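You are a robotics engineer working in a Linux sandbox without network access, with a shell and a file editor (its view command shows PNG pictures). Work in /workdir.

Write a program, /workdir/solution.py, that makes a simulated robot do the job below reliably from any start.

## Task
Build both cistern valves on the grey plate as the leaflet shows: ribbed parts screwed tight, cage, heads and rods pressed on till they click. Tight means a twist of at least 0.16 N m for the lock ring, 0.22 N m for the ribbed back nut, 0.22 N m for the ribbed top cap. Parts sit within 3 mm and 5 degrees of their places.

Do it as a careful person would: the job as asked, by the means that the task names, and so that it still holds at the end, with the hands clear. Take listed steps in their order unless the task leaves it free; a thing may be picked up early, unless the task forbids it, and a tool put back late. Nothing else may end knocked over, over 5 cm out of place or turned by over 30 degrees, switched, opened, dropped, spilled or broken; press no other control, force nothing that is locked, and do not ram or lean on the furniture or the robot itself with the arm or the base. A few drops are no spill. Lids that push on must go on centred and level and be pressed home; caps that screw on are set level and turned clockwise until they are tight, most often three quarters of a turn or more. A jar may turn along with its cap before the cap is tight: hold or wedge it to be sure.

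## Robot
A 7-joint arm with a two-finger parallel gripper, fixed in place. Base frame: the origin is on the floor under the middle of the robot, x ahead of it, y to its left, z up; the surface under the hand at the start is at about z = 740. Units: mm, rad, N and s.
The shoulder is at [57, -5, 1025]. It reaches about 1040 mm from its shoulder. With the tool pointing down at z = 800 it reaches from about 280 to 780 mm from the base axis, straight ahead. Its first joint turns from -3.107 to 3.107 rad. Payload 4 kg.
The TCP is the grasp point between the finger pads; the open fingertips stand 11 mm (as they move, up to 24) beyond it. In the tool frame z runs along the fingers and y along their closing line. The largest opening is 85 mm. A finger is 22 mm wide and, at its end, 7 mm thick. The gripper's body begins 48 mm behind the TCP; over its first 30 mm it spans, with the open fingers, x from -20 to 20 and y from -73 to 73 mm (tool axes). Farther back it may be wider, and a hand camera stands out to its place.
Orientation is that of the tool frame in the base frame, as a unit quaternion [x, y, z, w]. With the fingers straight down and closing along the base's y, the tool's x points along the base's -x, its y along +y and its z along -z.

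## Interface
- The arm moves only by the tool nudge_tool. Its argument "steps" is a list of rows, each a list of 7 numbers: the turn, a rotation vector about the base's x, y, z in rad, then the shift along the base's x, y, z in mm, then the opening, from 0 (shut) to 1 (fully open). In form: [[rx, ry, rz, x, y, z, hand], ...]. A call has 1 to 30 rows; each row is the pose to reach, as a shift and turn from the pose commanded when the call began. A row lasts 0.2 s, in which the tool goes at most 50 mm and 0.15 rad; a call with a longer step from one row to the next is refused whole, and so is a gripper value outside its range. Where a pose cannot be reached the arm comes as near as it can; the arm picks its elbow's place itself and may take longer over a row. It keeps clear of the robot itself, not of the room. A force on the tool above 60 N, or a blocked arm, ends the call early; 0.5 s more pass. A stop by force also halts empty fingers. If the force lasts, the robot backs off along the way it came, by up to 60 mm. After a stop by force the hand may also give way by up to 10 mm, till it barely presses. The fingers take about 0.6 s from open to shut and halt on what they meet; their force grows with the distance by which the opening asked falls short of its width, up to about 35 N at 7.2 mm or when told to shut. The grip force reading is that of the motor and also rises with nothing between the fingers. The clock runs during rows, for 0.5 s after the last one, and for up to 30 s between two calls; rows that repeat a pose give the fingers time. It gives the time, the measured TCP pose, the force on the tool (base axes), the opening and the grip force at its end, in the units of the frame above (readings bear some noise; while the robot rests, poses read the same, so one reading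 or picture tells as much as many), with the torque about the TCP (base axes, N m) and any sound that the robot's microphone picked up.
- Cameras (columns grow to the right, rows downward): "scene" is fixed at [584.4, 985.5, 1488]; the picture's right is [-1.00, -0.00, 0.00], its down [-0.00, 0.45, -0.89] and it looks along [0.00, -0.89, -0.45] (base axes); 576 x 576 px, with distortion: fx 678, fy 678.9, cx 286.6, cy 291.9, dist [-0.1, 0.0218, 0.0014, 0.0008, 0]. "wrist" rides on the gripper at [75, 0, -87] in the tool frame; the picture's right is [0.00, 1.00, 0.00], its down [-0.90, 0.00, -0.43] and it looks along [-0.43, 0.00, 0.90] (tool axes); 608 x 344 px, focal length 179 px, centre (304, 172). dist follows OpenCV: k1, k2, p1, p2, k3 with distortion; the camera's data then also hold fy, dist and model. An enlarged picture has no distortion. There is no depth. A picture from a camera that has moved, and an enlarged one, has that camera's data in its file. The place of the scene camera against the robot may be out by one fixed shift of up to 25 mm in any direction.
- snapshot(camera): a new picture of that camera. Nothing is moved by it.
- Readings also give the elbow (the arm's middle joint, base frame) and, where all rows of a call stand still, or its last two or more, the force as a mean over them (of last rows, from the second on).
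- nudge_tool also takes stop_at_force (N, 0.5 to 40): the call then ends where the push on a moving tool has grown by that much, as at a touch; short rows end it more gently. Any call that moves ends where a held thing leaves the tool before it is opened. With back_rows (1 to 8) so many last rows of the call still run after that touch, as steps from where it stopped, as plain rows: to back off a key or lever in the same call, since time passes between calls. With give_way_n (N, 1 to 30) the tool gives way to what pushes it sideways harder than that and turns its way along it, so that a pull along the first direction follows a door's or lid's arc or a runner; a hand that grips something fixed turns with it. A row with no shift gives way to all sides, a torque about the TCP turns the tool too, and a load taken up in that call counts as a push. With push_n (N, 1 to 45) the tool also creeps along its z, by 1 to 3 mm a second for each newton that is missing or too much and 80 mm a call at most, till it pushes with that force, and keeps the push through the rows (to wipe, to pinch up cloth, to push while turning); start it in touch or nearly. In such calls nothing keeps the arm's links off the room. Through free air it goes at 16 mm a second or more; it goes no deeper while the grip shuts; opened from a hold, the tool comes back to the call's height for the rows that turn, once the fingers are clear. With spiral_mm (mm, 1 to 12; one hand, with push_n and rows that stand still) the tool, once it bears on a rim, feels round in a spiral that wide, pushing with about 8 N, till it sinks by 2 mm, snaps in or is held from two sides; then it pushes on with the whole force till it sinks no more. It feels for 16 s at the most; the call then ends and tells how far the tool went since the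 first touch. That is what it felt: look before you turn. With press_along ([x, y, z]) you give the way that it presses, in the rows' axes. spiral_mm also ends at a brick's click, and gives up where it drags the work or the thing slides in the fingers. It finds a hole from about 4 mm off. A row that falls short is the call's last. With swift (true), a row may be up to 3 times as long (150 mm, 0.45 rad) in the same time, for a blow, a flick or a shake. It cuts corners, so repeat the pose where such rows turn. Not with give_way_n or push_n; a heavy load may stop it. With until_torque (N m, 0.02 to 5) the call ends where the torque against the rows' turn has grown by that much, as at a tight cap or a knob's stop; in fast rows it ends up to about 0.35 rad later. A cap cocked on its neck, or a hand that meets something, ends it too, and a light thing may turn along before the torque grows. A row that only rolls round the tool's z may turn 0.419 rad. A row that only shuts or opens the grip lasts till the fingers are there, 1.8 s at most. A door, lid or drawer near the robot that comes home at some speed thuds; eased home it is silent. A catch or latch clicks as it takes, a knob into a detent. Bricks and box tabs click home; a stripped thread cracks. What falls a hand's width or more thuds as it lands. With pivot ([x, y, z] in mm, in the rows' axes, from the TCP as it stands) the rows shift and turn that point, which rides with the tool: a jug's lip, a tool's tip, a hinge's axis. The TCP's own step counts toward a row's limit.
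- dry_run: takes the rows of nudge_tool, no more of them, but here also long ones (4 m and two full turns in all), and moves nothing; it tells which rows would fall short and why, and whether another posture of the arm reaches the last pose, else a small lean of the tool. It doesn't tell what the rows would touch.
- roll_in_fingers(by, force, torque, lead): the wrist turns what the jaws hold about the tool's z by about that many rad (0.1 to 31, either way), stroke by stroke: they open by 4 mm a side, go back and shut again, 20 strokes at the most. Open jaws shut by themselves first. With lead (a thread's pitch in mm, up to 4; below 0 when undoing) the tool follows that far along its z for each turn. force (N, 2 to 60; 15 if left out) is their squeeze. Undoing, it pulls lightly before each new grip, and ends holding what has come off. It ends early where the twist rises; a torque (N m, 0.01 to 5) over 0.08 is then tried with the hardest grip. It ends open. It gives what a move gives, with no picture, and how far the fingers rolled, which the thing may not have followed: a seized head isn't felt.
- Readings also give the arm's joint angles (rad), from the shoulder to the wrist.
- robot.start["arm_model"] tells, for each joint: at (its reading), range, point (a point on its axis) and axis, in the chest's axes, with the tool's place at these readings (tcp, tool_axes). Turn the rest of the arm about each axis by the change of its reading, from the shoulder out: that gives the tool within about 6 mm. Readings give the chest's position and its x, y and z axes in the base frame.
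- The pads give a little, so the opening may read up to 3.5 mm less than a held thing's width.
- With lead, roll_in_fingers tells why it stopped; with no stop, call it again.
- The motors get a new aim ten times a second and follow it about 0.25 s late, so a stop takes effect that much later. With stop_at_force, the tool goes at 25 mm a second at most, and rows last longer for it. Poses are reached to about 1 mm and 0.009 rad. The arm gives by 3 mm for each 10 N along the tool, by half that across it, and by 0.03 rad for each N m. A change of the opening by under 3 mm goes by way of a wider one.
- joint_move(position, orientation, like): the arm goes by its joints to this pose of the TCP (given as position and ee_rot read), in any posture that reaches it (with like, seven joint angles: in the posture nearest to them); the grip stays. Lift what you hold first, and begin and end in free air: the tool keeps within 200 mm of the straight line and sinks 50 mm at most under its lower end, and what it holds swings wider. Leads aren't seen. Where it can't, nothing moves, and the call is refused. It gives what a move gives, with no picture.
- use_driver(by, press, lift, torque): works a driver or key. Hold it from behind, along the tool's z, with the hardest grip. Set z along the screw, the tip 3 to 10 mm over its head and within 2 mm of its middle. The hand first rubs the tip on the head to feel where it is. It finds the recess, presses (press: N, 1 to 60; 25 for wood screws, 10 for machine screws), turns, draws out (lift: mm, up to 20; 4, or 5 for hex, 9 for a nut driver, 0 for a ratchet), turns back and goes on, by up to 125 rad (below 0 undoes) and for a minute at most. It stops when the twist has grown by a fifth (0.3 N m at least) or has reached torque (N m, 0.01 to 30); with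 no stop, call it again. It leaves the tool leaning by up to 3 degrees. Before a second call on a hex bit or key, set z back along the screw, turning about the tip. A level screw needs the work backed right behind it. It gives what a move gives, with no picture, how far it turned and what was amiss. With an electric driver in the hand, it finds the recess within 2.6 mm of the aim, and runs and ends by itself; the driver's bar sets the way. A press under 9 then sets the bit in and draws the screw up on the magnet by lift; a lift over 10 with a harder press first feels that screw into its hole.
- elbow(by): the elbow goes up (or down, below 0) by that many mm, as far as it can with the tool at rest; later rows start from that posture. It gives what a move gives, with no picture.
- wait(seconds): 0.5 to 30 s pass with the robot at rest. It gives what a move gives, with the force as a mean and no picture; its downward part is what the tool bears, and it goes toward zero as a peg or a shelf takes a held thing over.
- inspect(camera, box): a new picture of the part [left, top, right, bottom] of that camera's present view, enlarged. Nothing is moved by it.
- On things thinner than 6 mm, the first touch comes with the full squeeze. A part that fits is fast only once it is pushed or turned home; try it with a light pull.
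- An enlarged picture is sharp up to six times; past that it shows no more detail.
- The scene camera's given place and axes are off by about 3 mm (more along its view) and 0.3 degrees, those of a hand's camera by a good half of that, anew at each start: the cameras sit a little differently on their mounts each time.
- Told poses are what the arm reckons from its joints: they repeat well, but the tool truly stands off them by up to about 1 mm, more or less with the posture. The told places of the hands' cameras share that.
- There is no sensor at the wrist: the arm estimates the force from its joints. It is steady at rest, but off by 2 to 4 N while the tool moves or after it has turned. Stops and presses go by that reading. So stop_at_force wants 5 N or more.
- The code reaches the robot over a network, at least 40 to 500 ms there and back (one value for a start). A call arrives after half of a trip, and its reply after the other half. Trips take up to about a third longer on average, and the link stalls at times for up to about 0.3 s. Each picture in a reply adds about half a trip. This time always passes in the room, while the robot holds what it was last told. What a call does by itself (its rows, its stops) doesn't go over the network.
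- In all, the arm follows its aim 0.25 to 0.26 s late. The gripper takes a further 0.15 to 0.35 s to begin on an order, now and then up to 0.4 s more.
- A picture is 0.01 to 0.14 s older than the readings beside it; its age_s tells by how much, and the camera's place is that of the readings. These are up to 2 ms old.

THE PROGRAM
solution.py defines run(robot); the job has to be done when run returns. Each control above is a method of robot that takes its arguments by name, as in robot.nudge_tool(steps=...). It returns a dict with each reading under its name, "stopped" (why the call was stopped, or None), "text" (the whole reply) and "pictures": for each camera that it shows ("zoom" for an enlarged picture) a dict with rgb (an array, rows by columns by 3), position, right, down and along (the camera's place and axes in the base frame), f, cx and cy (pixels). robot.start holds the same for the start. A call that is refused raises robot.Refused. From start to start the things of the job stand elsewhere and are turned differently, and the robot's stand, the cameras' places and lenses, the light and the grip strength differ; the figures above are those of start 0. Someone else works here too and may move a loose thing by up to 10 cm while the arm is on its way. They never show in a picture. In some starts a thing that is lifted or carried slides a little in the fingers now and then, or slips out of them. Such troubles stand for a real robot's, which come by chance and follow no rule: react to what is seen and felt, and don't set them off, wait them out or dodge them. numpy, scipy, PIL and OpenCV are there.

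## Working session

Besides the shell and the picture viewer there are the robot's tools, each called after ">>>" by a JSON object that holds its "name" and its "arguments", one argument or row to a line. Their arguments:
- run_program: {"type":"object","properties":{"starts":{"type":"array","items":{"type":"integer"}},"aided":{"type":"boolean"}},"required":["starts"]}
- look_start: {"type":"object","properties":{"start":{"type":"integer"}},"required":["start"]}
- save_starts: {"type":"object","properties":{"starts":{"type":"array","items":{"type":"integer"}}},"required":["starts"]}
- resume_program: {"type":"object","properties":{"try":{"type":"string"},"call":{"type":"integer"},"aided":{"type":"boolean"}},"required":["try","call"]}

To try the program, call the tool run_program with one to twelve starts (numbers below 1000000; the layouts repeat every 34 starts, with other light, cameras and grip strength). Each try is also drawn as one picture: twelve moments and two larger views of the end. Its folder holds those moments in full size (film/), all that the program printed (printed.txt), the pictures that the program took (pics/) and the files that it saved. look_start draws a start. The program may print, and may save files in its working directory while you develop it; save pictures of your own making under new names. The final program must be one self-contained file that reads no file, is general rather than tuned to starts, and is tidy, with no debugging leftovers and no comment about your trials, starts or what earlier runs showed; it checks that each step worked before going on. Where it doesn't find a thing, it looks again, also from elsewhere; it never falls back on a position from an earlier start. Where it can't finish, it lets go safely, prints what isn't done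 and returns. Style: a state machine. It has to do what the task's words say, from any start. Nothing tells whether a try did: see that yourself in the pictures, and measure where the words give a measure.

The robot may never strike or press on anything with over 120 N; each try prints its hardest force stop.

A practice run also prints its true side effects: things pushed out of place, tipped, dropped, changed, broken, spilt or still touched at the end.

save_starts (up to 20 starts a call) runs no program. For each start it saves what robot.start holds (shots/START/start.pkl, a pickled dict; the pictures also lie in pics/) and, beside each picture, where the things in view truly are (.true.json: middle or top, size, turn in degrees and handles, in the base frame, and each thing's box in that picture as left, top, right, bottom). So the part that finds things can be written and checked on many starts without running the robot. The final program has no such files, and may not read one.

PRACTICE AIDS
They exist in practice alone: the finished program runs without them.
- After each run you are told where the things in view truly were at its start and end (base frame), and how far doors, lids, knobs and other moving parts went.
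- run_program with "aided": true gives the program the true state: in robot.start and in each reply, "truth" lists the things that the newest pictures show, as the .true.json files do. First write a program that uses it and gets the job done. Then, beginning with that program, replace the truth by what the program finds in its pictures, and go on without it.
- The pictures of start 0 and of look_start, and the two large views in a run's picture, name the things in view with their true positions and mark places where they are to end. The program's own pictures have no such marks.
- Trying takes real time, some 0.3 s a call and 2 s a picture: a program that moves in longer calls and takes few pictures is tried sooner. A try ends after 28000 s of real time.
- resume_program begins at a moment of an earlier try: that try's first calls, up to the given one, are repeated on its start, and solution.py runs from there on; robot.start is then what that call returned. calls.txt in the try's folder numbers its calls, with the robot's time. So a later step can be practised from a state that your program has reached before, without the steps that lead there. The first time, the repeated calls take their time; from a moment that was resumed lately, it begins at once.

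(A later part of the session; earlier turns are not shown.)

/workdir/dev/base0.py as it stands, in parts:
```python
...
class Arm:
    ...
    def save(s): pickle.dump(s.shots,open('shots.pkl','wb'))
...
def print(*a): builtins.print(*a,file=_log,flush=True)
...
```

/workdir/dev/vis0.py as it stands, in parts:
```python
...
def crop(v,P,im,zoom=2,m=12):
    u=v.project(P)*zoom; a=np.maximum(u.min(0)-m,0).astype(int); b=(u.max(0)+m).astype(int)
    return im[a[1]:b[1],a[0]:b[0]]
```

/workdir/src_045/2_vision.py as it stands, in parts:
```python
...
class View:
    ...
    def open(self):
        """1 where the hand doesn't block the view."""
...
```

```bash
cd /workdir && ls runs/046_start9524/pics | grep png | tr '\n' ' ' ; python - <<'E'
from PIL import Image
import glob
fs=sorted(glob.glob('/workdir/runs/046_start9524/film/*.png'))
ims=[Image.open(f).convert('RGB') for f in fs]
print([i.size for i in ims])
W=Image.new('RGB',(1600,1000))
for k,i in enumerate([0,4,5,6,7,8,10,11]):
    W.paste(ims[i].crop((185,225,295,362)).resize((400,500),Image.LANCZOS),((k%4)*400,(k//4)*500))
W.save('/workdir/tmp/chk9524.png')
E
```

```text
000_scene.png 000_wrist.png 001_wrist.png 006_zoom.png 008_zoom.png 010_zoom.png 013_zoom.png 015_zoom.png 017_zoom.png 020_zoom.png 022_zoom.png 024_zoom.png 027_zoom.png 029_zoom.png 031_zoom.png 034_zoom.png 037_zoom.png 040_zoom.png 043_zoom.png 045_zoom.png 048_zoom.png 051_zoom.png 054_zoom.png 059_zoom.png 061_zoom.png 064_zoom.png 066_zoom.png 068_zoom.png 071_zoom.png 073_zoom.png 075_zoom.png 077_zoom.png 080_zoom.png 082_zoom.png 084_zoom.png 088_zoom.png 090_zoom.png 093_zoom.png 097_zoom.png 099_zoom.png 102_zoom.png 108_zoom.png 110_zoom.png 116_zoom.png 124_zoom.png 126_zoom.png 131_zoom.png 133_zoom.png 140_zoom.png 149_zoom.png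 151_zoom.png 157_zoom.png 159_zoom.png 165_zoom.png 317_zoom.png 319_zoom.png 322_zoom.png 324_zoom.png 331_zoom.png 339_zoom.png 341_zoom.png 345_zoom.png 348_zoom.png 353_zoom.png 361_zoom.png 363_zoom.png 369_zoom.png 371_zoom.png 376_zoom.png 383_zoom.png 385_zoom.png 390_zoom.png 392_zoom.png 398_zoom.png 405_zoom.png 407_zoom.png 412_zoom.png 414_zoom.png 417_zoom.png 421_zoom.png 423_zoom.png 425_zoom.png 427_zoom.png 429_zoom.png 431_zoom.png 433_zoom.png 435_zoom.png 437_zoom.png 439_zoom.png 441_zoom.png 443_zoom.png 446_zoom.png 448_zoom.png 450_zoom.png 453_zoom.png 455_zoom.png 460_zoom.png 469_zoom.png 471_zoom.png 475_zoom.png 477_zoom.png 483_zoom.png 493_zoom.png 495_zoom.png 499_zoom.png 501_zoom.png 506_zoom.png 515_zoom.png 517_zoom.png 520_zoom.png 522_zoom.png 527_zoom.png 588_zoom.png 590_zoom.png 599_zoom.png 601_zoom.png 605_zoom.png 607_zoom.png 613_zoom.png 620_zoom.png 622_zoom.png 626_zoom.png 628_zoom.png 633_zoom.png 755_zoom.png 757_zoom.png 761_zoom.png 763_zoom.png 768_zoom.png 780_zoom.png 782_zoom.png 800_zoom.png 802_zoom.png 813_zoom.png 815_zoom.png 819_zoom.png 821_zoom.png 826_zoom.png 834_zoom.png 836_zoom.png 839_zoom.png 841_zoom.png 847_zoom.png 855_zoom.png 857_zoom.png [(640, 400), (640, 400), (640, 400), (640, 400), (640, 400), (640, 400), (640, 400), (640, 400), (640, 400), (640, 400), (640, 400), (640, 400)]
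```

View /workdir/tmp/chk9524.png

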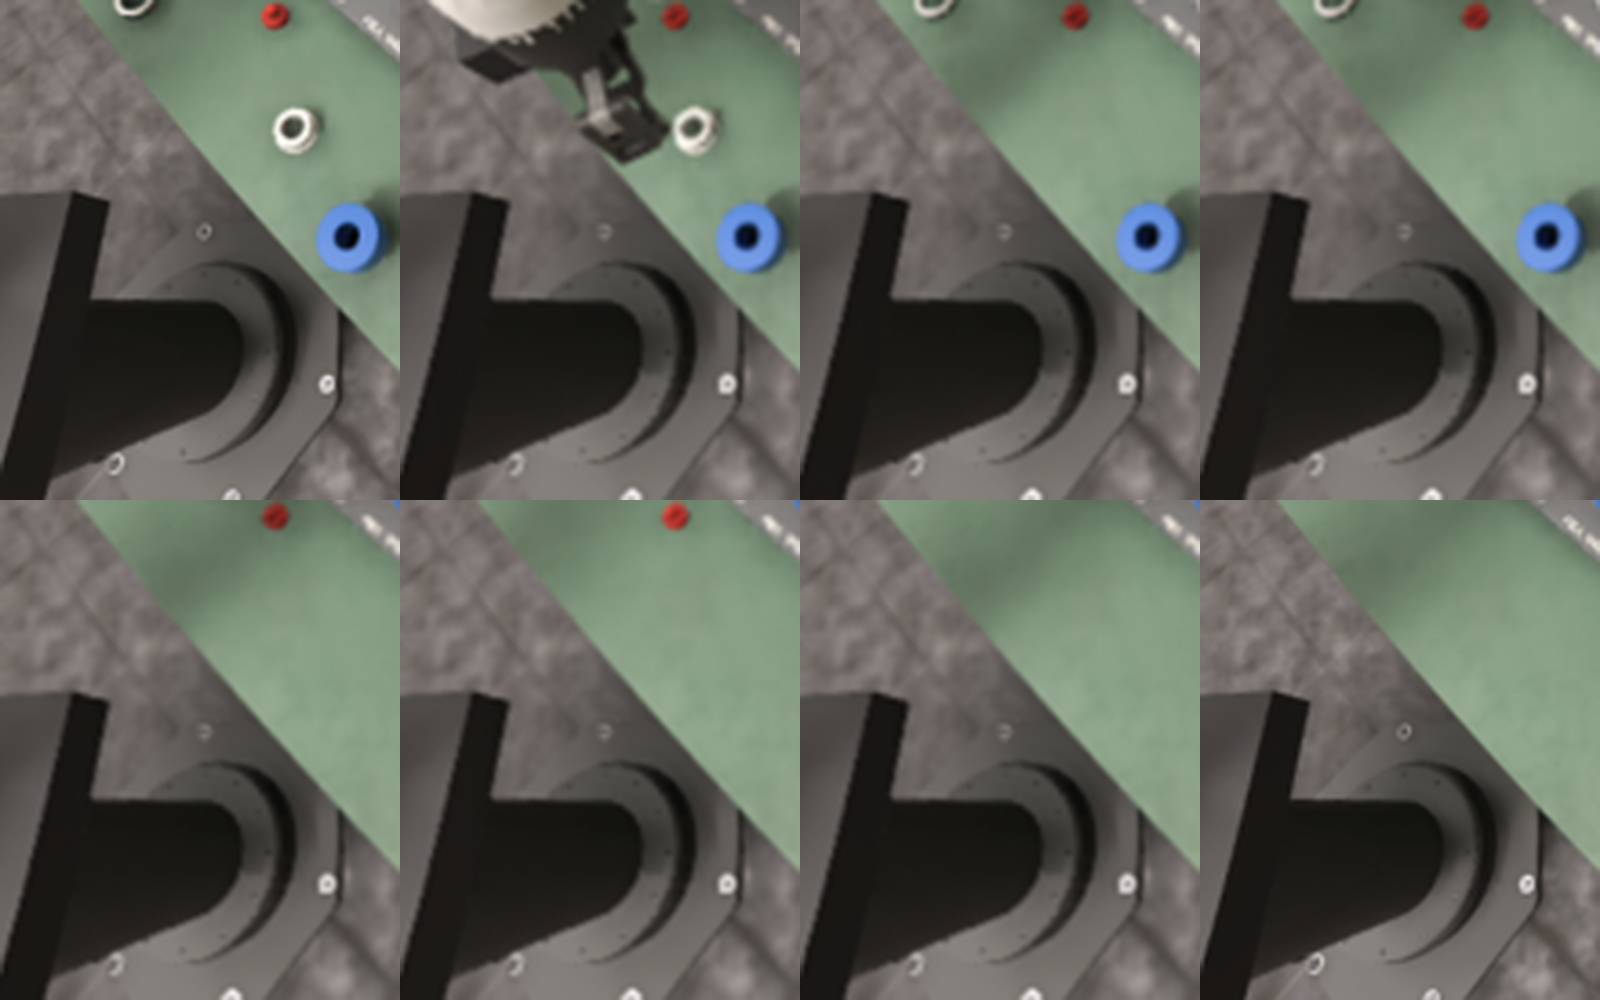

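```bash
cd /workdir && python - <<'E'
from PIL import Image, ImageDraw
names=['149','151','317','319','361','363','383','385','834','836','855','857']
W=Image.new('RGB',(1600,1200))
d=ImageDraw.Draw(W)
for k,n in enumerate(names):
    im=Image.open(f'/workdir/runs/046_start9524/pics/{n}_zoom.png').convert('RGB')
    im.thumbnail((400,400))
    W.paste(im,((k%4)*400,(k//4)*400))
    d.text(((k%4)*400+4,(k//4)*400+4),n,fill=(255,255,0))
W.save('/workdir/tmp/chk9524b.png')
E
```

```text
(no output)
```

View /workdir/tmp/chk9524b.png

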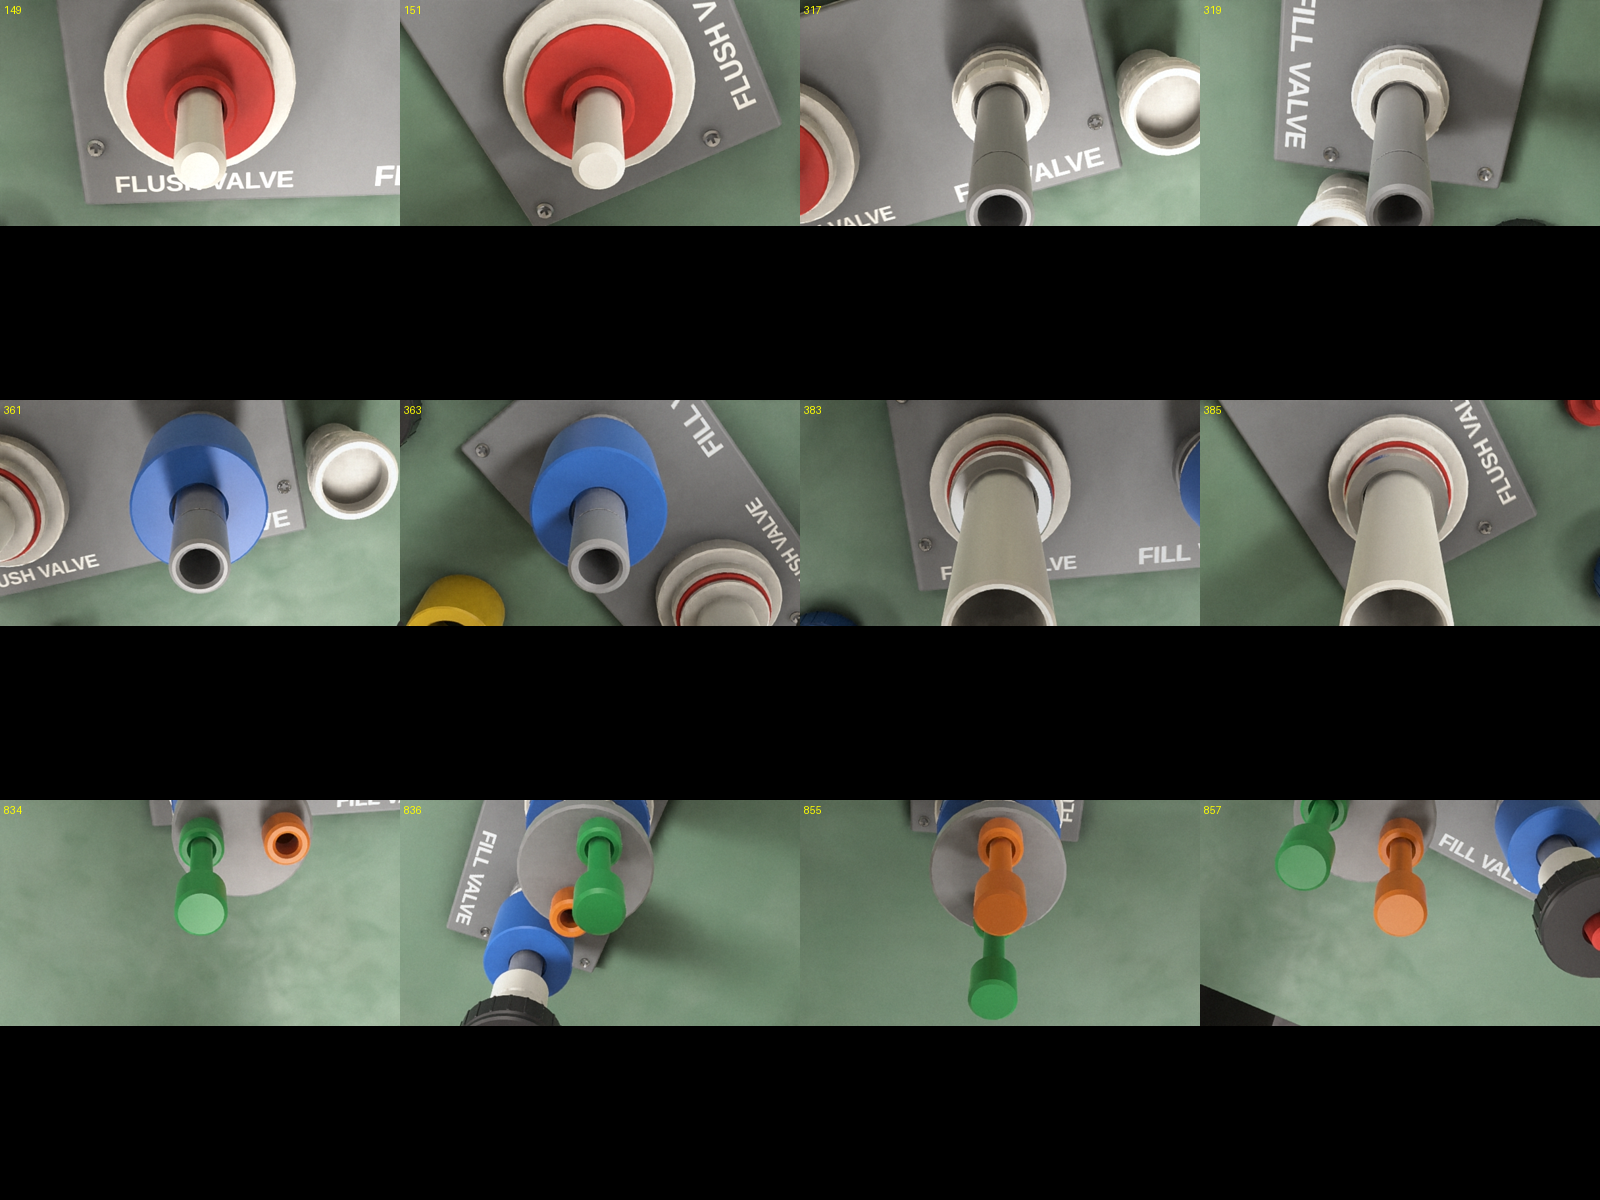

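```bash
cd /workdir && md5sum solution.py runs/045_*/solution.py runs/046_*/solution.py | cut -c1-32 | sort | uniq -c; echo slips $(cat runs/04[56]_*/printed.txt | grep -c slipped) in $(grep -l slipped runs/04[56]_*/printed.txt | wc -l) tries; echo built $(grep -l "Both valves are built" runs/04[56]_*/printed.txt | wc -l); grep -nE "open\(|truth|pickle|imwrite|\.save\(|np\.load" solution.py
```

```text
     15 540ed3c06291412bc09e338cc12b2079
slips 13 in 8 tries
built 14
444:    def open(self):
```

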